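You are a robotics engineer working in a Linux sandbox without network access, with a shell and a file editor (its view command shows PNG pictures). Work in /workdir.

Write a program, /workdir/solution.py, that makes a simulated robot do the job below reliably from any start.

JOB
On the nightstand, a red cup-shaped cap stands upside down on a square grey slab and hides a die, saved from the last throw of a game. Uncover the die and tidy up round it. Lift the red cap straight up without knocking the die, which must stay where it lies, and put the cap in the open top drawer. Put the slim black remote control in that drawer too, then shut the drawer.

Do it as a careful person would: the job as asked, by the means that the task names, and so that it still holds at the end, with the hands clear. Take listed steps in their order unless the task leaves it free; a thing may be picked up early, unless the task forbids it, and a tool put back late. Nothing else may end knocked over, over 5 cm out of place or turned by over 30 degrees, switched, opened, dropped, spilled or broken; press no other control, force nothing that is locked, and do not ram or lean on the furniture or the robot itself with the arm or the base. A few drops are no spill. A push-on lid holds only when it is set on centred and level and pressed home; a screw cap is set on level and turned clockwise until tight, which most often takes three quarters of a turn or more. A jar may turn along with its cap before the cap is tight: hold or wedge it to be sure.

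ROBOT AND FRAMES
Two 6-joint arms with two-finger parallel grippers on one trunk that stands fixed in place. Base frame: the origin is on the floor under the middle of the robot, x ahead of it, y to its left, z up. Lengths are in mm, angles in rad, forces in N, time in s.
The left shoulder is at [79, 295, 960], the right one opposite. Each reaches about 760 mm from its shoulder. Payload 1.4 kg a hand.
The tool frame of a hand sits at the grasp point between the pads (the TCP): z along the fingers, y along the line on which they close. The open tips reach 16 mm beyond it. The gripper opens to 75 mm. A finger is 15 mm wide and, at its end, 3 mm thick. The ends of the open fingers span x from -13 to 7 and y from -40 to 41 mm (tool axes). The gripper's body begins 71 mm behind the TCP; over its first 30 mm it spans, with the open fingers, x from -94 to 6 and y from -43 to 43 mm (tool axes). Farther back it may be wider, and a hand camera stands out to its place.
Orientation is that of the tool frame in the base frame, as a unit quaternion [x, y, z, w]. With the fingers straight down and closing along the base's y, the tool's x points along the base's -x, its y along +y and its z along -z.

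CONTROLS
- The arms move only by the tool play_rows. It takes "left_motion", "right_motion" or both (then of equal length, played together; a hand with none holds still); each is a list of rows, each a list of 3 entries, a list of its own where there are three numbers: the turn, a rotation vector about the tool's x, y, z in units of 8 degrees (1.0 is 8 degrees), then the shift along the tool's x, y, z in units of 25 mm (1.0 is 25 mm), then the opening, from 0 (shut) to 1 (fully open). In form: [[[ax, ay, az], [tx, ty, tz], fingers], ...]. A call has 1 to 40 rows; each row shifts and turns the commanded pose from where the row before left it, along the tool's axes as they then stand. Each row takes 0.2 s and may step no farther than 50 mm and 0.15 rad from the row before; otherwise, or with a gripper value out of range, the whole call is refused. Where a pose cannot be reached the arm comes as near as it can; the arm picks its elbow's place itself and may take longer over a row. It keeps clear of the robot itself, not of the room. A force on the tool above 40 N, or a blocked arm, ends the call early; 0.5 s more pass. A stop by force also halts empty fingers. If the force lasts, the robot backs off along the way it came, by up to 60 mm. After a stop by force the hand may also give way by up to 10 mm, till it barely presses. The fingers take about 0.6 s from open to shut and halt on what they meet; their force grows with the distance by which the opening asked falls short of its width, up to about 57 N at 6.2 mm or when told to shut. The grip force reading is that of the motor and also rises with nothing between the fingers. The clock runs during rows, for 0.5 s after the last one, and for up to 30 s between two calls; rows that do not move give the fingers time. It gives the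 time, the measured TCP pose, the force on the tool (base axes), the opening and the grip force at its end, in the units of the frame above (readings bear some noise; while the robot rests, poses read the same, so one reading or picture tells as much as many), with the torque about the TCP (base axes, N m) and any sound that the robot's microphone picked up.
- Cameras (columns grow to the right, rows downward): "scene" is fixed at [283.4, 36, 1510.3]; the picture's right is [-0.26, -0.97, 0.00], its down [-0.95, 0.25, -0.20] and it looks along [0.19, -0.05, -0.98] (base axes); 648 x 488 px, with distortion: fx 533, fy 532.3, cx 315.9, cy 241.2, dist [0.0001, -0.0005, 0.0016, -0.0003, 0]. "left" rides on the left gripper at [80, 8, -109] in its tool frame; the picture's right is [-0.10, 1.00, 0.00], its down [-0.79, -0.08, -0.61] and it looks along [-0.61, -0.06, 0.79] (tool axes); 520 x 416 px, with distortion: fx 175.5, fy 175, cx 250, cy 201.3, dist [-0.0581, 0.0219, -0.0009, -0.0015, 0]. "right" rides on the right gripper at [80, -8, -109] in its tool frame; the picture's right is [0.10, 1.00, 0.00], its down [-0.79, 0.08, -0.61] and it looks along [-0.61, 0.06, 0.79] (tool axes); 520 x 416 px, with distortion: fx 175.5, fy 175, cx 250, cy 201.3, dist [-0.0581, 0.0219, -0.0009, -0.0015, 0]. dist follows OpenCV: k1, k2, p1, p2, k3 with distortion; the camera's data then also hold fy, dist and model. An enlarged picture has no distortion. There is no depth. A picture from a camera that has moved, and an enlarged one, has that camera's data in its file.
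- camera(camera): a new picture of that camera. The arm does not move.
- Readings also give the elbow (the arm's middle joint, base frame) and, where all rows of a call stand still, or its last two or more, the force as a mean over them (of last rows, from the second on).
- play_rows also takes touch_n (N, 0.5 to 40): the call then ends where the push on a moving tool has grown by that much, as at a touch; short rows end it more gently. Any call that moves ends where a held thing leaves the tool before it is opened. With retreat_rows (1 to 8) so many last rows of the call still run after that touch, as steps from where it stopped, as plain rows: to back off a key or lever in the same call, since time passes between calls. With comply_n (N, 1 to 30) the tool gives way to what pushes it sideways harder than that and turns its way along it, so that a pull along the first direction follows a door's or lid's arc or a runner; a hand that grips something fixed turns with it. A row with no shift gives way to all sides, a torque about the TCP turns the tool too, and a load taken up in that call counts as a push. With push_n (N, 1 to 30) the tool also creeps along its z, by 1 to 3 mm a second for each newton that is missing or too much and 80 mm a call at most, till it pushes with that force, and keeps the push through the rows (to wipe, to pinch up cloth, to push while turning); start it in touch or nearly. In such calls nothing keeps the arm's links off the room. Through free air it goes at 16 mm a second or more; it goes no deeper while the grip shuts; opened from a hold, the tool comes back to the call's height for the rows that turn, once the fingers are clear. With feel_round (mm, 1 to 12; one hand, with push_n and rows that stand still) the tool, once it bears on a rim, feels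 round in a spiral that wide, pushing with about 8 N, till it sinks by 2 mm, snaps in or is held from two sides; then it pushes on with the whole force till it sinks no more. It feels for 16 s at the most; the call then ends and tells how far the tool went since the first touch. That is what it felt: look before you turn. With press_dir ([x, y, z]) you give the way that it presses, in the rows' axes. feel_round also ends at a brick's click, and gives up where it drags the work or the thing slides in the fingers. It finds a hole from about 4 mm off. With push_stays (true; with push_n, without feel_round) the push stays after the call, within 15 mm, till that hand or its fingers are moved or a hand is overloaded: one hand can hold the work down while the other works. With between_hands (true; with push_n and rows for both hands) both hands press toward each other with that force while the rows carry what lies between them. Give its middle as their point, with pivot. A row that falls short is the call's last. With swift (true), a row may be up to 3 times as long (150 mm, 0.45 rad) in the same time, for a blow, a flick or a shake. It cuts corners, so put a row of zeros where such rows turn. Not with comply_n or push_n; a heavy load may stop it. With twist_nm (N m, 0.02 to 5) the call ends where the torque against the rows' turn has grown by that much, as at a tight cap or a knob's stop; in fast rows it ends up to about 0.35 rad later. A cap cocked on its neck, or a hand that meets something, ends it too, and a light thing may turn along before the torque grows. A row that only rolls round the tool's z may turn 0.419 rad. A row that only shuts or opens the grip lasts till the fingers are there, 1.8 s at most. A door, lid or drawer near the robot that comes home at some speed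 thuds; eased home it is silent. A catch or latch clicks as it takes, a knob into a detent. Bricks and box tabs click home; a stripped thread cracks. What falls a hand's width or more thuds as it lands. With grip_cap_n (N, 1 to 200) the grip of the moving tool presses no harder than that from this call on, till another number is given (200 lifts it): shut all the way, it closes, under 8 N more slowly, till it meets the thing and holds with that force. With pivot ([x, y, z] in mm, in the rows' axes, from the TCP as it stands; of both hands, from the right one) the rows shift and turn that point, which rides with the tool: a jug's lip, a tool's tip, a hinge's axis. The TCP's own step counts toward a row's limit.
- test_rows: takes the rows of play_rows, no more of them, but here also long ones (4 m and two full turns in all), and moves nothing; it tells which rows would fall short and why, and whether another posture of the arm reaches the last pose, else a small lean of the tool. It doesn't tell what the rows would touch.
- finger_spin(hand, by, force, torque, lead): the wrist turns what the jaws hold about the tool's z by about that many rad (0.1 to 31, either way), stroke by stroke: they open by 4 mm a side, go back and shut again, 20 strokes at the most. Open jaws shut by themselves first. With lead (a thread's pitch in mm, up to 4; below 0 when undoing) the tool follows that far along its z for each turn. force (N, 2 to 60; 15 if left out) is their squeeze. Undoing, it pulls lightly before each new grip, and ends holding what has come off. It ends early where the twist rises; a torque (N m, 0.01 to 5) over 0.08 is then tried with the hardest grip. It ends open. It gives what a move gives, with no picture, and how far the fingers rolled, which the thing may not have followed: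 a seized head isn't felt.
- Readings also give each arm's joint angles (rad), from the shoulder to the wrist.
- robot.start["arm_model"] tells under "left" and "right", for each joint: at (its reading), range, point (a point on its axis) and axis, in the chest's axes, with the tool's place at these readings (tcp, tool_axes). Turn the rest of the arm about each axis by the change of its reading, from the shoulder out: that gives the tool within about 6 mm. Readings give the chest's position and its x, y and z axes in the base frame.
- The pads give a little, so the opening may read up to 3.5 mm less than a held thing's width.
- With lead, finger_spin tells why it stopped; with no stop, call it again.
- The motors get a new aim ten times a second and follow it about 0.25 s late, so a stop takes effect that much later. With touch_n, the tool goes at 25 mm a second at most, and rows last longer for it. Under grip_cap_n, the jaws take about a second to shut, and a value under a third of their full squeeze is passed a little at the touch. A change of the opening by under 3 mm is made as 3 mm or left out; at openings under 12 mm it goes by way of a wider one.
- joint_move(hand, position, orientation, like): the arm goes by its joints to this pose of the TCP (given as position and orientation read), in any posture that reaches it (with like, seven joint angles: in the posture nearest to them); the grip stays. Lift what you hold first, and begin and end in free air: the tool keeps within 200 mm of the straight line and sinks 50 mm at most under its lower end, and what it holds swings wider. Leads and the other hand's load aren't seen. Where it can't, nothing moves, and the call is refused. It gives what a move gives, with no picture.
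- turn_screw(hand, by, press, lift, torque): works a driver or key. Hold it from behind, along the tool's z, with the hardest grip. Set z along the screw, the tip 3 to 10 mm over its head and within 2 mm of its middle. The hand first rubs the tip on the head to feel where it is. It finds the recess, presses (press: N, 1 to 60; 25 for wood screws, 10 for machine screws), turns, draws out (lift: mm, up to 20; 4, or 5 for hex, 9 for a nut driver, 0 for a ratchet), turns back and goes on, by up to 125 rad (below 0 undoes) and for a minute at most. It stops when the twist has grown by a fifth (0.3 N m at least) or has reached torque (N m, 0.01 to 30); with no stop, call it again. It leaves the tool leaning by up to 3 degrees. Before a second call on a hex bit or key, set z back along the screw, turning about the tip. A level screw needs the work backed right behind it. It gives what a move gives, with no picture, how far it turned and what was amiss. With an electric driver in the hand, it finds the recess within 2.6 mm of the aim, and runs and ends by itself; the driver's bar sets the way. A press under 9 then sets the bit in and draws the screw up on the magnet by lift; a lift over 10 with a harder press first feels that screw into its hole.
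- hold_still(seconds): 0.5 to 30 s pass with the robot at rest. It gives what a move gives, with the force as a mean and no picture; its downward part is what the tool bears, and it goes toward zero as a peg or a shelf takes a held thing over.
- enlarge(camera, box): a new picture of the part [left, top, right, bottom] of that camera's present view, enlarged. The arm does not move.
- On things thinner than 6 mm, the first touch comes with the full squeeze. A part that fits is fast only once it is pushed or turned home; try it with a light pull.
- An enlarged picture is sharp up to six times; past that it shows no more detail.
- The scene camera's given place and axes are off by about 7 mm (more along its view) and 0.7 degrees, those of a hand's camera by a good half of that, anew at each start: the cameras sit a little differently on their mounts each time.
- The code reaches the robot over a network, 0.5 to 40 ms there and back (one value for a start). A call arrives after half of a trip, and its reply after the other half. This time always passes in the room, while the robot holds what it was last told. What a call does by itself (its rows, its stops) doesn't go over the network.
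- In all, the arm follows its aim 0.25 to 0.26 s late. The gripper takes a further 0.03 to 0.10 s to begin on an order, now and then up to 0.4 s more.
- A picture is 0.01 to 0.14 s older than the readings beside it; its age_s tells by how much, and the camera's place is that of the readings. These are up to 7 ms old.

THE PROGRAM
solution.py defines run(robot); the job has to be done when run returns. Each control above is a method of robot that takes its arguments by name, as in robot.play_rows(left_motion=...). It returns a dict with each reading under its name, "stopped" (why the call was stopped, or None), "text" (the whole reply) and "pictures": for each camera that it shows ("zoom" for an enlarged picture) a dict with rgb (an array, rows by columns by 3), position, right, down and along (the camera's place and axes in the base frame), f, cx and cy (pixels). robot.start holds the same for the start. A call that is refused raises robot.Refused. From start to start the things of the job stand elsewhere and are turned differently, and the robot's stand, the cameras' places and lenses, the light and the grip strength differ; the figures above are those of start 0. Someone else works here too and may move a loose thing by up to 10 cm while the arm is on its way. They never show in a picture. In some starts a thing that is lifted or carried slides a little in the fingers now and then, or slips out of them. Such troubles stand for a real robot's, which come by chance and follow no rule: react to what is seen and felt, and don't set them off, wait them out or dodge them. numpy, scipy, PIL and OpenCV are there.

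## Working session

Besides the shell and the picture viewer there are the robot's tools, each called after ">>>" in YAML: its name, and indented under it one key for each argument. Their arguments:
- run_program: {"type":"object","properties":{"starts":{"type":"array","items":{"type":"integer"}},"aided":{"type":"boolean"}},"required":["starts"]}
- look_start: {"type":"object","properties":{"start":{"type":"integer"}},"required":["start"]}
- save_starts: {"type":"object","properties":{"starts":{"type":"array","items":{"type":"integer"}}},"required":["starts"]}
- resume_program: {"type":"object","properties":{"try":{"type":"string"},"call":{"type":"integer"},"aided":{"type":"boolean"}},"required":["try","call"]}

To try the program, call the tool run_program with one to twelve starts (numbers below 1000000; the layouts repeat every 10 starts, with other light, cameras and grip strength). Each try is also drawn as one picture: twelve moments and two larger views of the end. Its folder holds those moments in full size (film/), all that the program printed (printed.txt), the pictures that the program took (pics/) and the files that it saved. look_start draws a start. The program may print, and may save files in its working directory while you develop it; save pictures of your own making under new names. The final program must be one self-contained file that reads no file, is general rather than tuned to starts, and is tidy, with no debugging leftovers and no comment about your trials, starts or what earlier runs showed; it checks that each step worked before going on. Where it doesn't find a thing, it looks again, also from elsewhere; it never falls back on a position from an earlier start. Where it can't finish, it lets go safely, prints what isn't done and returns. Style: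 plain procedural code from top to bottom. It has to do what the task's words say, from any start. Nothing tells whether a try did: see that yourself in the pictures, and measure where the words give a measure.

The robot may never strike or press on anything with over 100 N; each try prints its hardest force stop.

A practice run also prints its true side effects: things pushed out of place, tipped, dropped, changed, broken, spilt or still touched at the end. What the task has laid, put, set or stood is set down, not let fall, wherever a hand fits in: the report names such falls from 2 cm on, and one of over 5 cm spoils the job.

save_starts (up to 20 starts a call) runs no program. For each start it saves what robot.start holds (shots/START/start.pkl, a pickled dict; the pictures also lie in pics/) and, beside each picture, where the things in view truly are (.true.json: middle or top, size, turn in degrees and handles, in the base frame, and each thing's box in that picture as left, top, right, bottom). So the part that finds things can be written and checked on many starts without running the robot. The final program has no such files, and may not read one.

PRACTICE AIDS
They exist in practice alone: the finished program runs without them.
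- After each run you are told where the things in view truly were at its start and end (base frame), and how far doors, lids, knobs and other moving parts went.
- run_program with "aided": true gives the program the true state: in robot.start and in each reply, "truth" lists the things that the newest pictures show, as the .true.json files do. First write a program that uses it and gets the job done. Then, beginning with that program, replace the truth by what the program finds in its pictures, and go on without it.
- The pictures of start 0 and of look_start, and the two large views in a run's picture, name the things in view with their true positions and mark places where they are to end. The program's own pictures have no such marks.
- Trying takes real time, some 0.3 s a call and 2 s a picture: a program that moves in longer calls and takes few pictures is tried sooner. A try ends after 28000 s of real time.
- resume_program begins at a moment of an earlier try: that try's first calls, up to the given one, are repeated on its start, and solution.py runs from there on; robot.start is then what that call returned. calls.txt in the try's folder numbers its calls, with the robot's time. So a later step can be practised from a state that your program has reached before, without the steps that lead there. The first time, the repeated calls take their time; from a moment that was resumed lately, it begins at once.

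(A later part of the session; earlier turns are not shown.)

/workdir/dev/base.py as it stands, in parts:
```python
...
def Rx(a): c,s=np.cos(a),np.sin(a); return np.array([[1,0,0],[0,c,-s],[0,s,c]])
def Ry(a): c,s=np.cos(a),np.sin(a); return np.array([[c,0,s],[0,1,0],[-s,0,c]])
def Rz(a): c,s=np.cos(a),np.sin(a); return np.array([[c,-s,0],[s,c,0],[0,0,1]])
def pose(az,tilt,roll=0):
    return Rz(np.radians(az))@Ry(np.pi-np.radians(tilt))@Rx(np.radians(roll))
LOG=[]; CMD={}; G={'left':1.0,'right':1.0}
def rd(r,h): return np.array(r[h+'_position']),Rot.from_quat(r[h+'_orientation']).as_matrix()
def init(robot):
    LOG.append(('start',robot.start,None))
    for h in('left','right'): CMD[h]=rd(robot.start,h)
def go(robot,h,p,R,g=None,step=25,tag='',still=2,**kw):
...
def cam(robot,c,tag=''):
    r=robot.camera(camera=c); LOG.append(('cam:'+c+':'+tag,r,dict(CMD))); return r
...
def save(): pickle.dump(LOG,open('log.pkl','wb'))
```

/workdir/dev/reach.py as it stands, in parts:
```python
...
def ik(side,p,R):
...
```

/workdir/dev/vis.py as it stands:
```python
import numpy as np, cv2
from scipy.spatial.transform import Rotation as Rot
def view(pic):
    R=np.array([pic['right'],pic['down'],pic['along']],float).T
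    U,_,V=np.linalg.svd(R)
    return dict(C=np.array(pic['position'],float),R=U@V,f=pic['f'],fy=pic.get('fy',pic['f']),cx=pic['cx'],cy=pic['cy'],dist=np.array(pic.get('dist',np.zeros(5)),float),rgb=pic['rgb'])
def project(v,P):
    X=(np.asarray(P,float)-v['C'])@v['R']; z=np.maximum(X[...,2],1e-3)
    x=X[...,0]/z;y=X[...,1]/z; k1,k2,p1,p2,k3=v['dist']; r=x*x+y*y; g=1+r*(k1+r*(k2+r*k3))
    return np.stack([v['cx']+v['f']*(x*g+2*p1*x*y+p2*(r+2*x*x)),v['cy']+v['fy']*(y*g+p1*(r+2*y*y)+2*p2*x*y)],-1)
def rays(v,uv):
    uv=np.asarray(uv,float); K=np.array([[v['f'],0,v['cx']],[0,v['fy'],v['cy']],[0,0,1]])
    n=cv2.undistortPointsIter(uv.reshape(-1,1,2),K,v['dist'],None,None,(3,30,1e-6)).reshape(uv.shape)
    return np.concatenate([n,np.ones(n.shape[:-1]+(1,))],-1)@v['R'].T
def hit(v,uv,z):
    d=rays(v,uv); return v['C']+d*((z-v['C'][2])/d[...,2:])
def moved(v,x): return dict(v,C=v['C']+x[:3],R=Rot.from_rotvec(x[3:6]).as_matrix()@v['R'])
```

View /workdir/dev/a.png

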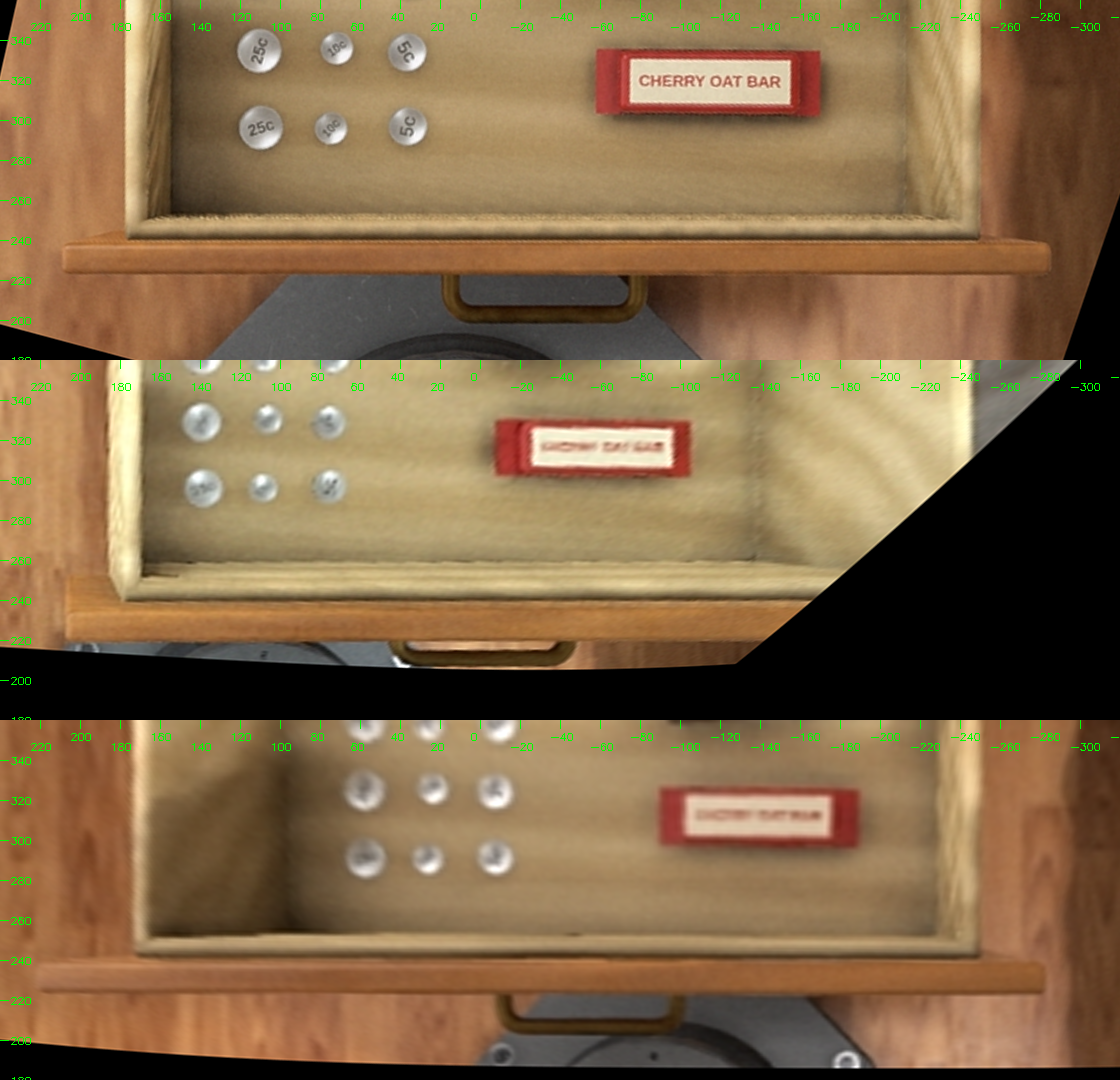

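```bash
cd /workdir/dev; cat > jerr.py <<'E'
import pickle,sys,numpy as np
from reach import ik
np.set_printoptions(precision=1,suppress=True,linewidth=170)
L=pickle.load(open(sys.argv[1],'rb')); prev={}
for tag,r,cmd in L:
    if cmd is None or 'left_position' not in r: continue
    for h,s in(('left',1),('right',-1)):
        q,_=ik(s,*cmd[h]); qm=np.array(r[h+'_joint angles'])
        if h in prev and np.abs(q-prev[h]).max()>1e-3: print(h,tag,'dq',np.delete(q-prev[h],2)*1000,'err mrad',np.delete(qm-q,2)*1000)
        prev[h]=q
E
python3 jerr.py ../runs/002_start0/log.pkl
python3 - <<'E'
import pickle
from vis import *
np.set_printoptions(precision=1,suppress=True,linewidth=170)
L=pickle.load(open('/workdir/runs/002_start0/log.pkl','rb'))
r=L[11][1]; v=view(L[12][1]['pictures']['left'])
p=np.array(r['left_position']);R=Rot.from_quat(r['left_orientation']).as_matrix()
C=R.T@(v['C']-p); print(C)
for uv in([122,272],[402,272],[202,183],[301,175],[207,250],[305,240],[160,310],[365,318],[385,318]):
    d=rays(v,[uv])[0]@R; print(uv,C+d*(7-C[0])/d[0])
E
```

```text
left park dq [-351.6 -502.5  285.2  221.5   -7.4 -349.5] err mrad [ 3.6 -2.7 -4.2  0.2  5.2  7.6]
right park dq [-416.2 -349.8  349.2   -6.8    9.  -416.1] err mrad [ 0.6  4.3 -8.2  0.2  2.2  3.6]
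left mv dq [ 463.6  708.9 -588.3 -295.     6.8  113.9] err mrad [-4.  -4.6 -5.8  0.2 -3.6  5.7]
left mv dq [ -81.1  101.3   61.9 -511.9   15.8    0.8] err mrad [ -1.9 -11.9  -9.7  13.2  -3.4  -1.1]
left mv dq [ -13.8  177.  -123.4 -141.1   -4.6  -13.4] err mrad [ 1.9 -8.9  3.7  4.2  1.2  7.3]
left mv dq [ 175.1  125.1  -68.6 -209.5  188.2  185. ] err mrad [ -4.3 -17.1  10.3   2.7  -9.   -2.7]
left mv dq [ 41.2 -83.7 -94.9 555.6   1.4 258. ] err mrad [-1.5 10.7  6.2  2.1  3.6  0.3]
left mv dq [-135.1  -80.   153.9  312.7 -207.6  952.9] err mrad [ 5.6 16.7 -9.7  1.4  5.2 -6.6]
left mv dq [  192.3    35.4   -73.2    37.8    -0.  -2600.2] err mrad [-6.8 11.3  0.5 -1.4  0.2  5.6]
left mv dq [ 156.5  113.7   95.1 -465.7   51.3 1371.6] err mrad [ -4.2 -13.4   1.4   2.3  -4.1  -6. ]
left mv dq [-335.2 -388.9   49.2  422.1  -44.6 -154.7] err mrad [  3.    7.4  29.2 -20.8   2.4  10.7]
left  dq [  31.2   45.4 -150.1  279.1   -6.8  380.8] err mrad [-0.1 -9.  13.3 -9.9 -1.8 -0.1]
right  dq [  128.4   373.2  -311.9  -136.6  -957.9 -1403.4] err mrad [-3.8 -7.9  1.7  5.8 12.2  4. ]
[  80.7    7.  -110.3]
[122, 272] [  7.  -64.5 -64.8]
[402, 272] [  7.   64.8 -72.2]
[202, 183] [  7.  -40.8  15.4]
[301, 175] [ 7.  41.5 14.9]
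[207, 250] [  7.  -22.9 -53.8]
[305, 240] [  7.   28.5 -51.3]
[160, 310] [  7.  -37.  -82.7]
[365, 318] [  7.   41.2 -88.3]
[385, 318] [  7.   48.  -88.6]
```

```bash
cd /workdir; cat > dev/e2.py <<'E'
def run(robot):
    init(robot)
    go(robot,'right',[280,-320,900],pose(0,0),tag='park')
    R=pose(-15,32); h='left'
    go(robot,h,[560,150,800],R)
    for T in (np.array([610,140,740.]),np.array([640,80,700.])):
        go(robot,h,T+[0,0,50],R); r=go(robot,h,T,R,step=8)
        for i in range(6):
            pm,Rm=rd(r,h); print('   off',pm-T)
            r=go(robot,h,CMD[h][0]+(T-pm)*.8,R,step=3,still=0,tag='fix')
        pm,Rm=rd(r,h); print('   off',pm-T)
        r=robot.hold_still(seconds=3); print('   held',rd(r,h)[0]-T)
        for i in range(10):
            r=go(robot,h,CMD[h][0]+[0,0,3],R,step=1.5,still=0,tag='up'); print('   rel',rd(r,h)[0]-pm)
    go(robot,h,[500,200,850],pose(0,10))
    go(robot,'left',[280,320,900],pose(0,0),tag='park')
    h='right'; R=pose(90,0)
    go(robot,h,[300,-200,700],R,g=0)
    go(robot,h,[200,-130,680],R)
    r=go(robot,h,[190,-130,545],R,step=10); cam(robot,'scene')
    for i in range(12):
        r=go(robot,h,CMD[h][0]+[10,0,0],R,step=5,tag='push'); print('     ',r['right_mean force'],r['right_wrist_torque'])
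    cam(robot,'scene')
    r=go(robot,h,CMD[h][0]+[-60,0,0],R,step=5,tag='back')
    r=go(robot,h,CMD[h][0]+[80,0,0],R,step=4,tag='touch',touch_n=6); print(r['text'])
    r=robot.play_rows(right_motion=[[[0,0,0],[0,0,0],0]]*3); print(r['right_position'],r['right_wrist_force'])
    r=robot.play_rows(right_motion=[[[0,0,0],[0,.4,0],0]]*3); print(r['right_position'],r['right_wrist_force'])
    save()
E
cat dev/base.py dev/e2.py > solution.py
```

```text
(no output)
```

>>> run_program:
  starts: [0]

```text
start 0: the program ran to its end; ended at 85 s after 63 calls; force stops 0; side effects: none; picture: runs/003_start0/film.png
truly, at the start (base frame, mm): lid middle [610.0, 140.0, 644.0], turned 90.0 degrees; top nightstand drawer compartment top [404.0, -37.0, 437.0], turned -90.0 degrees; television remote middle [657.0, 23.0, 607.0], turned 97.0 degrees; top nightstand drawer middle [405.0, -37.0, 469.0], slid to 270.0 (shut 0.0, open 330.0); plaster model base middle [610.0, 140.0, 609.0], turned 90.0 degrees; remote power button middle [627.0, 19.0, 616.0], slid to -0.0 (shut 0.0, open 2.0); quarter middle [385.0, 118.0, 438.0], turned -154.0 degrees; remote source button middle [650.0, 22.0, 616.0], slid to -0.0 (shut 0.0, open 2.0); quarter middle [341.0, 119.0, 438.0], turned -15.0 degrees; quarter middle [427.0, 118.0, 438.0], turned -65.0 degrees; quarter middle [299.0, 118.0, 438.0], turned -73.0 degrees; dime middle [383.0, 79.0, 438.0], turned -155.0 degrees; dime middle [343.0, 76.0, 438.0], turned -54.0 degrees; dime middle [426.0, 77.0, 438.0], turned -159.0 degrees; remote louder button middle [673.0, 25.0, 616.0], slid to -0.0 (shut 0.0, open 2.0); dime middle [298.0, 79.0, 438.0], turned -42.0 degrees
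truly, at the end (base frame, mm): lid middle [610.0, 140.0, 644.0], turned 90.0 degrees; top nightstand drawer compartment top [404.0, -37.0, 437.0], turned -90.0 degrees; television remote middle [657.0, 23.0, 607.0], turned 97.0 degrees; top nightstand drawer middle [405.0, -37.0, 469.0], slid to 270.0 (shut 0.0, open 330.0); oat bar middle [324.0, -130.0, 445.0], turned -91.0 degrees; oat bar middle [406.0, -134.0, 445.0], turned -84.0 degrees; nickel middle [299.0, 36.0, 438.0], turned -10.0 degrees; nickel middle [341.0, 37.0, 438.0], turned -147.0 degrees; nickel middle [383.0, 34.0, 438.0], turned -56.0 degrees; dime middle [298.0, 79.0, 438.0], turned -42.0 degrees; dime middle [343.0, 76.0, 438.0], turned -54.0 degrees; oat bar middle [482.0, -127.0, 445.0], turned -87.0 degrees; nickel middle [424.0, 36.0, 438.0], turned -17.0 degrees; dime middle [383.0, 79.0, 438.0], turned -155.0 degrees; quarter middle [299.0, 118.0, 438.0], turned -73.0 degrees; quarter middle [341.0, 119.0, 438.0], turned -15.0 degrees
truly, parts that move: top nightstand drawer slides from 0 (shut) to 330 (open) mm: 270 at the start, 270 to 270 on the way, 270 at the end; remote power button slides from 0 (shut) to 2 (open) mm: -0 at the start, -0 to -0 on the way, -0 at the end; remote source button slides from 0 (shut) to 2 (open) mm: -0 at the start, -0 to -0 on the way, -0 at the end; remote louder button slides from 0 (shut) to 2 (open) mm: -0 at the start, -0 to -0 on the way, -0 at the end; remote quieter button slides from 0 (shut) to 2 (open) mm: -0 at the start, -0 to -0 on the way, -0 at the end; handheld console power button slides from 0 (shut) to 2 (open) mm: -0 at the start, -0 to -0 on the way, -0 at the end; handheld console right thumb stick turns from 0 (shut) to 20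 (open) degrees: -0 at the start, -0 to -0 on the way, -0 at the end; handheld console left thumb stick turns from 0 (shut) to 20 (open) degrees: -0 at the start, -0 to -0 on the way, -0 at the end
     [-1.77, -1.21, 2.1] [0.09, -0.01, -0.05]
push right t 70.0 cmd [ 260. -130.  545.] err [  7.4   2.6 113.6] deg [ 0.65  0.   -0.4 ] F [-2.0, -1.3, 1.7] w 0.0 None []
      [-2.05, -0.9, 2.69] [0.06, 0.03, -0.04]
push right t 71.3 cmd [ 270. -130.  545.] err [  7.5   3.2 113.1] deg [ 0.65  0.   -0.32] F [-2.4, -0.3, 2.0] w 0.0 None []
      [-2.09, -1.04, 2.16] [0.05, 0.04, -0.03]
push right t 72.6 cmd [ 280. -130.  545.] err [  7.9   3.9 112.5] deg [ 0.65  0.   -0.49] F [-2.0, -1.1, 2.1] w 0.0 None []
      [-2.46, -1.21, 2.7] [0.08, 0.01, -0.06]
push right t 74.0 cmd [ 290. -130.  545.] err [  8.7   3.4 112.2] deg [ 0.73 -0.08 -0.49] F [-1.7, -1.9, 1.8] w 0.0 None []
      [-2.86, -1.21, 2.78] [0.06, 0.01, -0.03]
push right t 75.3 cmd [ 300. -130.  545.] err [  8.    2.8 114.2] deg [ 0.57 -0.08 -0.49] F [-1.8, -0.4, 1.4] w 0.0 None []
      [-2.27, -0.96, 2.2] [0.06, -0.01, -0.05]
push right t 76.6 cmd [ 310. -130.  545.] err [  7.2   3.1 114.2] deg [ 0.65  0.   -0.32] F [-1.7, -0.7, 1.8] w 0.0 None []
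      [-2.43, -1.13, 2.1] [0.08, 0.0, -0.08]
back right t 80.0 cmd [ 250. -130.  545.] err [  5.   -1.8 109.1] deg [-0.24  0.89 -0.08] F [2.3, 1.0, -3.2] w 0.0 None []
touch right t 82.6 cmd [ 330. -130.  545.] err [-37.9   3.  112.4] deg [ 0.57  0.08 -0.32] F [0.4, 1.1, -1.0] w 0.0 stopped in row 11 (right hand): the force on the tool changed by as much as was asked; the commanded pose now lies on the row's line, as far along as the tool got []
t: 82.6
left_position: [280.9, 321.4, 900.0]
left_orientation: [-0.001, 1.0, 0.001, 0.0]
left_wrist_force: [0.1, 0.0, -0.3]
left_wrist_torque: [0.01, -0.02, 0.0]
left_grip_width: 75.1
left_grip_force: 0.0
left_joint angles: [-0.08, 0.03, 0.0, 2.119, 0.991, 1.573, -0.079]
left_elbow: [88.2, 302.0, 1224.0]
right_position: [292.1, -127.0, 657.4]
right_orientation: [-0.705, 0.709, 0.004, 0.003]
right_wrist_force: [0.4, 1.1, -1.0]
right_wrist_torque: [-0.01, 0.05, 0.02]
right_grip_width: 0.0
right_grip_force: 43.4
right_joint angles: [0.747, 0.864, 0.0, 2.129, 0.143, 1.562, -0.819]
right_elbow: [222.1, -149.9, 1132.0]
right joints allow a turn about the tool's z of: [2.967, -1.222]
chest position: [0.1, 0.1, 960.0]
chest axes: [[1.0, 0.0, 0.0], [0.0, 1.0, 0.0], [0.0, 0.0, 1.0]]
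stopped in row 11 (right hand): the force on the tool changed by as much as was asked; the commanded pose now lies on the row's line, as far along as the tool got
[292.1, -127.0, 657.4] [0.4, -0.4, 0.1]
[260.0, -129.6, 654.9] [2.7, 0.8, -3.1]
```

```bash
cd /workdir; head -92 runs/003_start0/printed.txt | grep -v -e '^up' | sed -e 's/ w [0-9.]* None \[\]//' | cut -c1-150; python3 - <<'E'
import pickle
L=pickle.load(open('/workdir/runs/003_start0/log.pkl','rb'))
for i,(t,r,c) in enumerate(L):
    if c is not None and 'right_position' in r and abs(c['right'][0][2]-545)<1: print(r['text'][-600:]); break
E
```

```text
park right t 2.3 cmd [ 280. -320.  900.] err [-0.6  0.9  0.6] deg [-0.11  0.   -0.11] F [3.2, 0.2, 1.3]
 left t 4.9 cmd [560. 150. 800.] err [-1.8  2.5  2.6] deg [-0.23 -0.05  0.35] F [-4.5, 2.0, 1.1]
 left t 6.4 cmd [610. 140. 790.] err [0.8 0.  5.9] deg [-0.13 -0.65  0.17] F [-7.1, 2.0, 1.3]
 left t 8.7 cmd [610. 140. 740.] err [ 2.5 -1.  10.1] deg [-0.2  -0.9   0.27] F [-0.9, -0.4, 1.8]
   off [ 2.5 -1.  10.1]
fix left t 9.8 cmd [608.   140.8  731.92] err [ 4.3  -1.4   9.98] deg [-0.2  -0.9   0.27] F [-0.3, -0.8, 2.5]
   off [ 2.3 -0.6  1.9]
fix left t 10.6 cmd [606.16 141.28 730.4 ] err [ 2.94 -1.28  7.  ] deg [-0.04 -0.55  0.3 ] F [0.1, -1.1, 1.5]
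   off [-0.9  0.  -2.6]
fix left t 11.3 cmd [606.88 141.28 732.48] err [ 2.32 -0.98  5.02] deg [-0.15 -0.54  0.27] F [-1.2, 0.3, 1.3]
   off [-0.8  0.3 -2.5]
fix left t 12.0 cmd [607.52 141.04 734.48] err [ 1.78 -0.64  3.22] deg [-0.15 -0.54  0.27] F [-0.5, -0.6, 0.2]
   off [-0.7  0.4 -2.3]
fix left t 12.8 cmd [608.08 140.72 736.32] err [ 0.52 -0.22  0.88] deg [-0.11 -0.43  0.16] F [-4.1, 1.5, 0.0]
   off [-1.4  0.5 -2.8]
fix left t 13.5 cmd [609.2  140.32 738.56] err [-0.4   0.08  0.44] deg [-0.01 -0.3   0.31] F [-4.6, 1.6, 0.7]
   off [-1.2  0.4 -1. ]
   held [-1.   0.3 -0.8]
   rel [-0.8 -0.2 -0.1]
   rel [-1.8  0.7  0.3]
   rel [-2.7  1.   0.2]
   rel [-3.6  1.2  1.1]
   rel [-3.2  1.3  5. ]
   rel [-3.5  1.1  7.3]
   rel [-4.1  1.7  8.7]
   rel [-4.5  1.8 11.4]
   rel [-4.   1.2 14. ]
   rel [-3.5  0.1 18.3]
 left t 27.8 cmd [640.  80. 750.] err [ 0.9 -0.8  3.4] deg [-0.29 -0.3  -0.37] F [-6.6, 3.2, 0.2]
 left t 30.1 cmd [640.  80. 700.] err [-0.5  0.3  5.4] deg [-0.15 -0.06 -0.34] F [-4.9, 2.6, 1.7]
   off [-0.5  0.3  5.4]
fix left t 31.0 cmd [640.4   79.76 695.68] err [1.1  0.34 6.32] deg [-0.33 -0.29 -0.27] F [0.6, 0.0, -0.7]
   off [1.5 0.1 2. ]
fix left t 31.8 cmd [639.2   79.68 694.08] err [ 0.8  -0.18  3.82] deg [-0.29 -0.3  -0.37] F [7.0, -2.0, -0.6]
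   off [ 0.  -0.5 -2.1]
fix left t 32.5 cmd [639.2   80.08 695.76] err [0.8  0.22 1.84] deg [-0.31 -0.18 -0.27] F [3.8, -0.5, 0.3]
   off [ 0.   0.3 -2.4]
fix left t 33.2 cmd [639.2   79.84 697.68] err [-0.1   0.56 -1.18] deg [-0.16 -0.09 -0.35] F [5.4, -1.4, -1.4]
   off [-0.9  0.4 -3.5]
fix left t 33.9 cmd [639.92  79.52 700.48] err [-2.32  1.38 -3.58] deg [-0.09  0.41 -0.34] F [-4.0, 2.8, 0.7]
   off [-2.4  0.9 -3.1]
fix left t 34.9 cmd [641.84  78.8  702.96] err [ 2.06 -0.5   4.84] deg [-0.37 -0.65 -0.27] F [-4.7, 2.5, 0.8]
   off [ 3.9 -1.7  7.8]
   held [ 3.9 -1.8  7.7]
   rel [-0.2  0.3  2.3]
   rel [-0.4  0.4  2.1]
   rel [-4.3  2.1 -2.2]
   rel [-4.3  1.6 -0.9]
   rel [-5.5  2.5 -0.2]
   rel [-6.5  2.6 -0.4]
   rel [-6.1  2.3  4. ]
   rel [-5.9  1.5  9.6]
   rel [-4.9  1.8 12.7]
   rel [-6.2  2.5 14.5]
 left t 50.4 cmd [500. 200. 850.] err [-1.3 -0.8 -4.3] deg [ 0.38  0.13 -0.43] F [4.9, -0.5, -0.1]
park left t 53.5 cmd [280. 320. 900.] err [2.  1.2 0.1] deg [ 0.11 -0.11  0.11] F [2.2, 0.4, -0.3]
 right t 57.6 cmd [ 300. -200.  700.] err [-2.6 -1.6 -0.4] deg [ 0.16  0.32 -0.65] F [-1.5, -1.3, 2.2]
 right t 59.5 cmd [ 200. -130.  680.] err [-2.   0.9  2.7] deg [0.24 0.57 0.  ] F [0.0, -1.9, 2.6]
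 right t 60.7 cmd [ 190. -130.  545.] err [  7.4   0.9 114.9] deg [ 0.49  0.49 -0.16] F [-1.1, -1.8, 3.9]
push right t 62.0 cmd [ 200. -130.  545.] err [  7.    1.4 112.9] deg [ 0.73  0.24 -0.32] F [-1.2, -1.3, 1.7]
      [-1.86, -0.56, 2.1] [0.06, 0.05, -0.02]
push right t 63.4 cmd [ 210. -130.  545.] err [  7.6   2.6 113.3] deg [ 0.81  0.16 -0.4 ] F [-1.2, -0.5, 2.3]
      [-1.75, -0.97, 2.35] [0.07, 0.02, -0.01]
push right t 64.7 cmd [ 220. -130.  545.] err [  7.7   2.8 112.1] deg [ 0.81  0.16 -0.4 ] F [-0.9, -0.1, 1.4]
      [-1.78, -0.78, 2.69] [0.1, 0.04, -0.07]
push right t 66.0 cmd [ 230. -130.  545.] err [  7.1   2.5 112.9] deg [ 0.73  0.24 -0.49] F [-2.0, -0.8, 2.6]
      [-1.97, -0.61, 2.67] [0.06, 0.05, -0.02]
push right t 67.3 cmd [ 240. -130.  545.] err [  7.3   2.8 112.5] deg [ 0.81  0.   -0.4 ] F [-1.1, -0.8, 1.9]
      [-1.97, -0.96, 2.48] [0.08, 0.06, -0.04]
push right t 68.7 cmd [ 250. -130.  545.] err [  7.4   3.  112.8] deg [ 0.73  0.08 -0.4 ] F [-2.0, -0.3, 1.1]
      [-1.77, -1.21, 2.1] [0.09, -0.01, -0.05]
push right t 70.0 cmd [ 260. -130.  545.] err [  7.4   2.6 113.6] deg [ 0.65  0.   -0.4 ] F [-2.0, -1.3, 1.7]
on: [197.4, -129.1, 659.9]
right_orientation: [-0.706, 0.708, 0.006, 0.0]
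right_wrist_force: [-1.1, -1.8, 3.9]
right_wrist_torque: [0.03, 0.09, 0.04]
right_grip_width: 0.0
right_grip_force: 43.8
right_joint angles: [0.995, 0.778, 0.0, 2.407, -0.047, 1.559, -0.574]
right_elbow: [172.0, -128.0, 1147.9]
right hand out of reach, approached as far as the arm can: row 3 (row 3: the arm would meet the robot's body; short by 5.0 mm and 0.0 rad)
right joints allow a turn about the tool's z of: [0.349, 0.0]
chest position: [0.1, 0.1, 960.0]
chest axes: [[1.0, 0.0, 0.0], [0.0, 1.0, 0.0], [0.0, 0.0, 1.0]]
```

```bash
cd /workdir/dev; python3 - <<'E'
import pickle,sys,numpy as np
from reach import ik
np.set_printoptions(precision=0,suppress=True,linewidth=170)
L=pickle.load(open('../runs/003_start0/log.pkl','rb')); prev={}
q0=None
for i,(tag,r,cmd) in enumerate(L):
    if cmd is None or 'left_position' not in r or i>41 or i<2: continue
    h,s='left',1
    q,_=ik(s,*cmd[h]); qm=np.array(r[h+'_joint angles'])
    if tag=='': q0=q
    print('%4s'%tag,'cmd',np.delete(q-q0,2)*1000,'act',np.delete(qm-q0,2)*1000,'err',np.delete(qm-q,2)*1000)
E
```

```text
     cmd [0. 0. 0. 0. 0. 0.] act [ -5. -15.  15.  -4.  -1.   3.] err [ -5. -15.  15.  -4.  -1.   3.]
     cmd [0. 0. 0. 0. 0. 0.] act [ -1. -17.  13. -10.   4.   3.] err [ -1. -17.  13. -10.   4.   3.]
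     cmd [0. 0. 0. 0. 0. 0.] act [  1. -21.   4.   1.   4.   3.] err [  1. -21.   4.   1.   4.   3.]
 fix cmd [ -0.   8.  19. -27.  -0.  -0.] act [  1.  -7.  11. -20.   4.   3.] err [  1. -15.  -8.   7.   4.   4.]
 fix cmd [ -0.   4.  35. -39.  -0.  -0.] act [  1.  -7.  31. -34.   4.   3.] err [  1. -10.  -4.   4.   4.   3.]
 fix cmd [ -1.   2.  29. -31.  -0.  -1.] act [  1.  -7.  31. -34.   4.   3.] err [ 2. -9.  2. -3.  4.  4.]
 fix cmd [ -1.   0.  24. -24.  -0.  -0.] act [ -1.  -8.  31. -33.   4.   3.] err [-1. -8.  7. -9.  4.  4.]
 fix cmd [ -0.  -1.  18. -17.  -0.  -0.] act [ -1.  -7.  29. -29.   4.   3.] err [ -1.  -6.  11. -12.   4.   3.]
 fix cmd [-0. -1.  8. -7. -0. -0.] act [  1.  -7.  20. -19.   4.   3.] err [  1.  -6.  12. -12.   4.   3.]
  up cmd [-0. -7.  7. -0. -0. -0.] act [  1.  -7.  20. -13.   4.   3.] err [  1.   0.  13. -13.   4.   3.]
  up cmd [ -0. -13.   7.   6.  -0.  -0.] act [-1. -8. 17. -3.  4.  3.] err [ -1.   5.  10. -10.   4.   3.]
  up cmd [ -0. -19.   6.  13.  -0.  -0.] act [ 1. -8. 17.  2.  4.  3.] err [  1.  12.  11. -12.   4.   3.]
  up cmd [ -0. -25.   5.  20.  -0.  -0.] act [ -1. -10.  17.   9.   4.   3.] err [ -1.  16.  12. -12.   4.   3.]
  up cmd [ -0. -31.   4.  27.  -0.  -0.] act [ -1. -19.  17.  15.   4.   3.] err [ -1.  13.  13. -13.   4.   3.]
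  up cmd [ -0. -37.   3.  34.  -0.  -0.] act [  1. -24.  15.  20.   4.   3.] err [  1.  13.  12. -15.   4.   3.]
  up cmd [ -0. -43.   1.  42.  -0.  -0.] act [ -1. -28.  13.  30.   4.   3.] err [ -1.  15.  12. -12.   4.   3.]
  up cmd [ -0. -49.  -0.  49.  -0.  -0.] act [ -1. -33.  13.  39.   4.   3.] err [ -1.  16.  13. -10.   4.   3.]
  up cmd [ -0. -54.  -2.  56.  -0.  -0.] act [  1. -35.   4.  50.   4.   3.] err [ 1. 19.  6. -7.  4.  3.]
  up cmd [ -0. -60.  -4.  64.  -0.  -0.] act [  3. -43.   4.  55.   4.   3.] err [ 3. 17.  8. -9.  4.  3.]
     cmd [0. 0. 0. 0. 0. 0.] act [ -2. -12.  14.  -9.  -6.  -4.] err [ -2. -12.  14.  -9.  -6.  -4.]
     cmd [0. 0. 0. 0. 0. 0.] act [ -2. -27.  35.  -9.  -6.  -4.] err [ -2. -27.  35.  -9.  -6.  -4.]
 fix cmd [  0.  20. -23.   4.   0.   0.] act [ -2. -10.  12. -12.  -6.  -4.] err [ -2. -29.  36. -16.  -6.  -4.]
 fix cmd [  1.   9.   6. -15.   1.   1.] act [ -2. -11.  33. -30.  -6.  -4.] err [ -3. -19.  27. -16.  -6.  -5.]
 fix cmd [  0.   2.  14. -15.   0.   0.] act [ -2. -11.  35. -30.  -6.  -4.] err [ -2. -12.  21. -15.  -6.  -4.]
 fix cmd [  1.  -3.  15. -12.   0.   1.] act [ -2. -11.  36. -30.  -6.  -4.] err [ -2.  -8.  21. -18.  -6.  -5.]
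 fix cmd [ 1.  0. -2.  2.  0.  1.] act [ -2. -10.  28. -14.  -6.  -4.] err [ -2. -10.  30. -16.  -6.  -5.]
 fix cmd [  1.  27. -67.  40.   0.   1.] act [ -2.  -3. -23.  12.  -6.  -4.] err [ -2. -29.  44. -29.  -6.  -5.]
  up cmd [  1.  18. -60.  43.   0.   1.] act [ -2.   1. -40.  30.  -6.  -4.] err [ -2. -16.  20. -13.  -6.  -5.]
  up cmd [  1.   9. -55.  46.   0.   1.] act [ -2.  -1. -37.  28.  -6.  -4.] err [ -2. -10.  18. -18.  -6.  -5.]
  up cmd [  1.   1. -50.  49.   0.   1.] act [ -2.  -1. -23.  30.  -6.  -4.] err [ -2.  -1.  27. -19.  -6.  -5.]
  up cmd [  1.  -7. -46.  53.   0.   1.] act [ -2.  -1. -28.  37.  -6.  -4.] err [ -2.   6.  18. -16.  -6.  -5.]
  up cmd [  1. -15. -42.  57.   0.   1.] act [ -2. -13.  -7.  33.  -6.  -4.] err [ -2.   2.  36. -24.  -6.  -5.]
  up cmd [  1. -22. -40.  61.   0.   1.] act [ -2. -13.  -9.  38.  -6.  -4.] err [ -2.   9.  31. -24.  -6.  -5.]
  up cmd [  1. -29. -38.  66.   0.   1.] act [ -2. -20. -13.  47.  -6.  -4.] err [ -2.   9.  25. -20.  -6.  -5.]
  up cmd [  1. -35. -36.  71.   0.   1.] act [  0. -25. -25.  65.  -6.  -4.] err [-0. 11. 11. -7. -6. -5.]
  up cmd [  1. -41. -35.  77.   0.   1.] act [ -2. -32. -20.  65.  -6.  -4.] err [ -2.  10.  15. -12.  -6.  -5.]
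  up cmd [  1. -47. -35.  82.   0.   1.] act [ -2. -44.  -6.  66.  -6.  -4.] err [ -2.   4.  29. -17.  -6.  -5.]
     cmd [0. 0. 0. 0. 0. 0.] act [  5.   5.  10. -10.   5.  -4.] err [  5.   5.  10. -10.   5.  -4.]
park cmd [-292. -757.  883.   44.  -37. -289.] act [-297. -751.  877.   42.  -35. -292.] err [-4.  5. -6. -2.  2. -3.]
     cmd [0. 0. 0. 0. 0. 0.] act [-4.  5. -6. -2.  2. -3.] err [-4.  5. -6. -2.  2. -3.]
```

```bash
cd /workdir; cat > dev/e3.py <<'E'
import re
SIDE={'left':1,'right':-1}
def ik(side,p,R):
    w=p-R@np.array([44,0,166.3])
    d=w[:2]-np.array([60,300*side]); a=np.arctan2(d[1],d[0]); r=np.hypot(*d)
    M=Rz(-a)@R
    b=-np.arcsin(M[1,2]); s=np.arctan2(M[0,2],M[2,2])%(2*np.pi); c=np.arctan2(M[1,0],M[1,1])
    u=r-20-74*np.sin(s); v=w[2]-960-74*np.cos(s)
    L=np.hypot(u,v); l1,l2=264,np.hypot(245,60)
    e=np.arccos((L*L-l1*l1-l2*l2)/(2*l1*l2)); q2=np.arctan2(u,v)-np.arctan2(l2*np.sin(e),l1+l2*np.cos(e)); q4=e+np.arctan2(60,245)
    return np.array([a,q2,q4,s-q2-q4,b,c])
def fk(side,q):
    A=Rz(q[0]); p=np.array([60,300*side,960.])+A@[20,0,0]
    A=A@Ry(q[1]); p=p+A@[0,0,264]; A=A@Ry(q[2]); p=p+A@[-60,0,245]; A=A@Ry(q[3]); p=p+A@[0,0,74]
    A=A@Rx(q[4])@Rz(q[5]); return p+A@[44,0,166.3],A
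def joints(r,h):
    q=np.delete(r[h+'_joint angles'],2); s=SIDE[h]; return np.array([-s*q[0],q[1],q[2],q[3],-s*(q[4]-np.pi/2),-s*q[5]])
ST={}
def path(robot,h,Q,tag='',**kw):
    p0,R0=CMD[h]; rows=[]
    for q in Q:
        p,R=fk(SIDE[h],q); rows.append([list(np.degrees(Rot.from_matrix(R0.T@R).as_rotvec())/8),list(R0.T@(p-p0)/25),G[h]]); p0,R0=p,R
    r=robot.play_rows(**{h+'_motion':rows},**kw); CMD[h]=(p0,R0); ST[h]=r; LOG.append((tag,r,dict(CMD)))
    if r['stopped'] or 'reach' in r['text']: print(r['text'][-400:])
    return r
def jm(robot,h,p,R):
    p=np.array(p,float); r=robot.joint_move(hand=h,position=list(p),orientation=list(Rot.from_matrix(R).as_quat())); CMD[h]=(p,R); ST[h]=r; LOG.append(('jm',r,dict(CMD)))
    print('jm t',r['t'],rd(r,h)[0]-p,'jerr',np.round((joints(r,h)-ik(SIDE[h],p,R))*1e3),'jvsik',np.round((joints(r,h)-ik(SIDE[h],*rd(r,h)))*1e3)); return r
BAND=np.array([3,13,5,3,3,3])*1e-3
def creep(robot,h,p,R,T0,tag=''):
    s=SIDE[h]; q=ik(s,*rd(ST[h],h)); qc=ik(s,*CMD[h]); e=ik(s,p,R)-q; o=qc-q; sg=np.sign(e)
    act=np.abs(e)>np.array([1,1.5,2,3,4,6])*1e-3
    pre=np.where(act,sg*np.maximum(sg*o,BAND),o); n=int(np.ceil(np.linalg.norm(p-rd(ST[h],h)[0])/4))+1
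    r=path(robot,h,[q+pre+e*act*k/n for k in range(n+1)],tag)
    print(tag,'rel',rd(r,h)[0]-T0,'off',rd(r,h)[0]-p,'e',np.round(e*1e3),'pre',np.round(pre*1e3),'now',np.round((ik(s,*CMD[h])-ik(s,*rd(r,h)))*1e3))
def run(robot):
    init(robot)
    jm(robot,'right',[280,-320,900],pose(0,0)); h='left'
    jm(robot,h,[400,300,880],pose(0,0))
    for T,R in ((np.array([660,140,730.]),pose(-15,38)),(np.array([450,100,720.]),pose(-20,0))):
        jm(robot,h,T+[0,0,50],R)
        for i in range(3): creep(robot,h,T,R,T,'down')
        for i in range(2): creep(robot,h,T+[1,3,0],R,T,'side')
        T=rd(ST[h],h)[0]
        for z in(3,6,10,15,22,30,40): creep(robot,h,T+[0,0,z],R,T,'up')
    jm(robot,'left',[280,320,900],pose(0,0))
    h='right'; out=[]
    for y in(-200,-100,0,80):
      for z in(560,700):
        for az,t,ro in((0,0,0),(90,0,0),(0,35,0),(90,0,-25),(60,30,0),(0,-20,0)):
            R=pose(az,t,ro); p0,R0=CMD[h]; a=np.array([330,y,760.]); b=np.array([330,y,z]); c=np.array([90,y,z])
            rows=[[list(np.degrees(Rot.from_matrix(R0.T@R).as_rotvec())/8),list(R0.T@(a-p0)/25),1],[[0,0,0],list(R.T@(b-a)/25),1]]+[[[0,0,0],list(R.T@(c-b)/25/30),1]]*30
            tx=robot.test_rows(right_motion=rows)['text']; out.append((y,z,az,t,ro,tx))
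    pickle.dump(out,open('probe.pkl','wb'))
    R=pose(90,0); G[h]=0
    go(robot,h,*CMD[h],still=4)
    jm(robot,h,[255,-60,680],R)
    r=go(robot,h,[250,-60,545],R,step=10); cam(robot,'scene')
    for i in range(14):
        r=go(robot,h,CMD[h][0]+[8,0,0],R,step=4,tag='push'); print('     ',r['right_mean force'],r['right_wrist_torque'],np.round((ik(-1,*CMD[h])-joints(r,h))*1e3))
    cam(robot,'scene')
    save()
E
cat dev/base.py dev/e3.py > solution.py
```

```text
(no output)
```

>>> run_program:
  starts: [2]

```text
start 2: the program ran to its end; ended at 66 s after 96 calls; force stops 0; side effects: nightstand drawer3 is still touched; picture: runs/004_start2/film.png
truly, at the start (base frame, mm): lid middle [660.0, 140.0, 644.0], turned 90.0 degrees; top nightstand drawer compartment top [454.0, -37.0, 437.0], turned -90.0 degrees; television remote middle [697.0, 57.0, 607.0], turned -85.0 degrees; top nightstand drawer middle [455.0, -37.0, 469.0], slid to 270.0 (shut 0.0, open 330.0); remote quieter button middle [658.0, 53.0, 616.0], slid to -0.0 (shut 0.0, open 2.0); oat bar middle [374.0, -130.0, 445.0], turned -91.0 degrees; handheld console power button middle [701.0, -51.0, 620.0], slid to -0.0 (shut 0.0, open 2.0); oat bar middle [456.0, -134.0, 445.0], turned -84.0 degrees; remote louder button middle [681.0, 55.0, 616.0], slid to -0.0 (shut 0.0, open 2.0); handheld console middle [721.0, -126.0, 611.0], turned 92.0 degrees; oat bar middle [532.0, -127.0, 445.0], turned -87.0 degrees; nickel middle [391.0, 37.0, 438.0], turned -147.0 degrees; nickel middle [349.0, 36.0, 438.0], turned -10.0 degrees; handheld console right thumb stick middle [739.0, -50.0, 623.0], turned to -0.0 degrees (shut 0.0, open 20.0); nickel middle [433.0, 34.0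, 438.0], turned -56.0 degrees; remote source button middle [704.0, 58.0, 616.0], slid to -0.0 (shut 0.0, open 2.0)
truly, at the end (base frame, mm): lid middle [660.0, 140.0, 644.0], turned 90.0 degrees; top nightstand drawer compartment top [534.0, -37.0, 437.0], turned -90.0 degrees; television remote middle [697.0, 57.0, 607.0], turned -85.0 degrees; top nightstand drawer middle [534.0, -37.0, 469.0], slid to 190.7 (shut 0.0, open 330.0); oat bar middle [453.0, -130.0, 445.0], turned -91.0 degrees; nickel middle [429.0, 36.0, 438.0], turned -10.0 degrees; nickel middle [470.0, 37.0, 438.0], turned -147.0 degrees; dime middle [428.0, 79.0, 438.0], turned -42.0 degrees; dime middle [472.0, 76.0, 438.0], turned -54.0 degrees; nickel middle [513.0, 34.0, 438.0], turned -56.0 degrees; quarter middle [428.0, 118.0, 438.0], turned -73.0 degrees; oat bar middle [535.0, -134.0, 445.0], turned -84.0 degrees; dime middle [512.0, 79.0, 438.0], turned -155.0 degrees; quarter middle [471.0, 119.0, 438.0], turned -15.0 degrees; nickel middle [554.0, 36.0, 438.0], turned -17.0 degrees; quarter middle [514.0, 118.0, 438.0], turned -154.0 degrees
truly, parts that move: top nightstand drawer slides from 0 (shut) to 330 (open) mm: 270 at the start, 190.7 to 270 on the way, 190.7 at the end; remote quieter button slides from 0 (shut) to 2 (open) mm: -0 at the start, -0 to -0 on the way, -0 at the end; handheld console power button slides from 0 (shut) to 2 (open) mm: -0 at the start, -0 to -0 on the way, -0 at the end; remote louder button slides from 0 (shut) to 2 (open) mm: -0 at the start, -0 to -0 on the way, -0 at the end; handheld console right thumb stick turns from 0 (shut) to 20 (open) degrees: -0 at the start, -0 to -0 on the way, -0 at the end; remote source button slides from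 0 (shut) to 2 (open) mm: -0 at the start, -0 to -0 on the way, -0 at the end; remote power button slides from 0 (shut) to 2 (open) mm: -0 at the start, -0 to -0 on the way, -0 at the end; handheld console left thumb stick turns from 0 (shut) to 20 (open) degrees: -0 at the start, -0 to -0 on the way, -0 at the end
.0 None []
      [-3.33, -0.98, 4.1] [-0.05, -0.16, -0.02] [-13.  14.  -9.  -3.  11. -15.]
push right t 52.0 cmd [274. -60. 545.] err [-13.2   3.8   3.9] deg [ 0.24  2.19 -0.32] F [-5.6, 0.2, 4.8] w 0.0 None []
      [-5.74, -0.77, 5.14] [-0.09, -0.18, -0.04] [-19.  14. -14. -20.  35. -23.]
push right t 53.3 cmd [282. -60. 545.] err [-15.7   3.4   4. ] deg [ 0.32  2.92 -0.32] F [-5.5, -0.1, 4.6] w 0.0 None []
      [-6.24, -0.2, 5.23] [-0.08, -0.21, -0.05] [-20.  15. -12. -29.  44. -24.]
push right t 54.6 cmd [290. -60. 545.] err [-16.9   3.3   4.1] deg [ 0.32  3.08 -0.41] F [-6.1, 0.1, 5.5] w 0.0 None []
      [-6.24, -0.17, 5.11] [-0.02, -0.15, -0.03] [-21.  15. -14. -31.  46. -27.]
push right t 55.9 cmd [298. -60. 545.] err [-18.2   3.3   4. ] deg [ 0.24  3.16 -0.41] F [-5.4, 0.0, 5.2] w 0.0 None []
      [-6.11, -0.22, 4.77] [-0.01, -0.19, 0.02] [-22.  15. -16. -32.  46. -30.]
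push right t 57.2 cmd [306. -60. 545.] err [-18.3   3.2   4.1] deg [ 0.08  3.32 -0.41] F [-7.3, -0.1, 5.4] w 0.0 None []
      [-6.55, -0.62, 6.07] [-0.08, -0.13, 0.0] [-21.  16. -14. -36.  47. -28.]
push right t 58.5 cmd [314. -60. 545.] err [-19.2   3.1   4.2] deg [ 0.16  3.41 -0.41] F [-5.5, -0.3, 6.0] w 0.0 None []
      [-6.59, -0.65, 6.37] [0.02, -0.17, 0.0] [-23.  15. -15. -36.  47. -28.]
push right t 59.8 cmd [322. -60. 545.] err [-19.    3.1   4.1] deg [ 0.08  3.49 -0.41] F [-6.0, -0.3, 5.0] w 0.0 None []
      [-7.24, -1.09, 6.55] [-0.07, -0.14, -0.02] [-22.  14. -14. -39.  46. -28.]
push right t 61.1 cmd [330. -60. 545.] err [-19.3   2.7   4.5] deg [ 0.08  3.48 -0.32] F [-5.5, 0.0, 6.2] w 0.0 None []
      [-7.07, -1.28, 6.11] [-0.06, -0.14, -0.03] [-22.  17. -18. -38.  47. -25.]
push right t 62.5 cmd [338. -60. 545.] err [-20.1   2.7   4.4] deg [-0.    3.56 -0.32] F [-6.6, 0.1, 5.0] w 0.0 None []
      [-7.34, -1.33, 6.46] [-0.03, -0.15, -0.03] [-23.  17. -20. -40.  47. -26.]
push right t 63.8 cmd [346. -60. 545.] err [-20.8   2.8   4.5] deg [-0.08  3.65 -0.41] F [-6.6, -1.0, 5.9] w 0.0 None []
      [-7.04, -0.51, 5.81] [-0.05, -0.19, -0.05] [-23.  17. -19. -43.  47. -28.]
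push right t 65.1 cmd [354. -60. 545.] err [-21.3   2.7   4.4] deg [ 0.08  3.81 -0.32] F [-6.2, 0.5, 5.4] w 0.0 None []
      [-7.41, -0.81, 6.03] [-0.11, -0.15, -0.02] [-23.  18. -21. -42.  46. -26.]
push right t 66.4 cmd [362. -60. 545.] err [-21.6   2.6   4.8] deg [-0.16  3.89 -0.49] F [-5.8, 0.4, 5.9] w 0.0 None []
      [-6.69, -0.5, 5.69] [-0.07, -0.05, -0.04] [-22.  16. -18. -49.  46. -29.]
```

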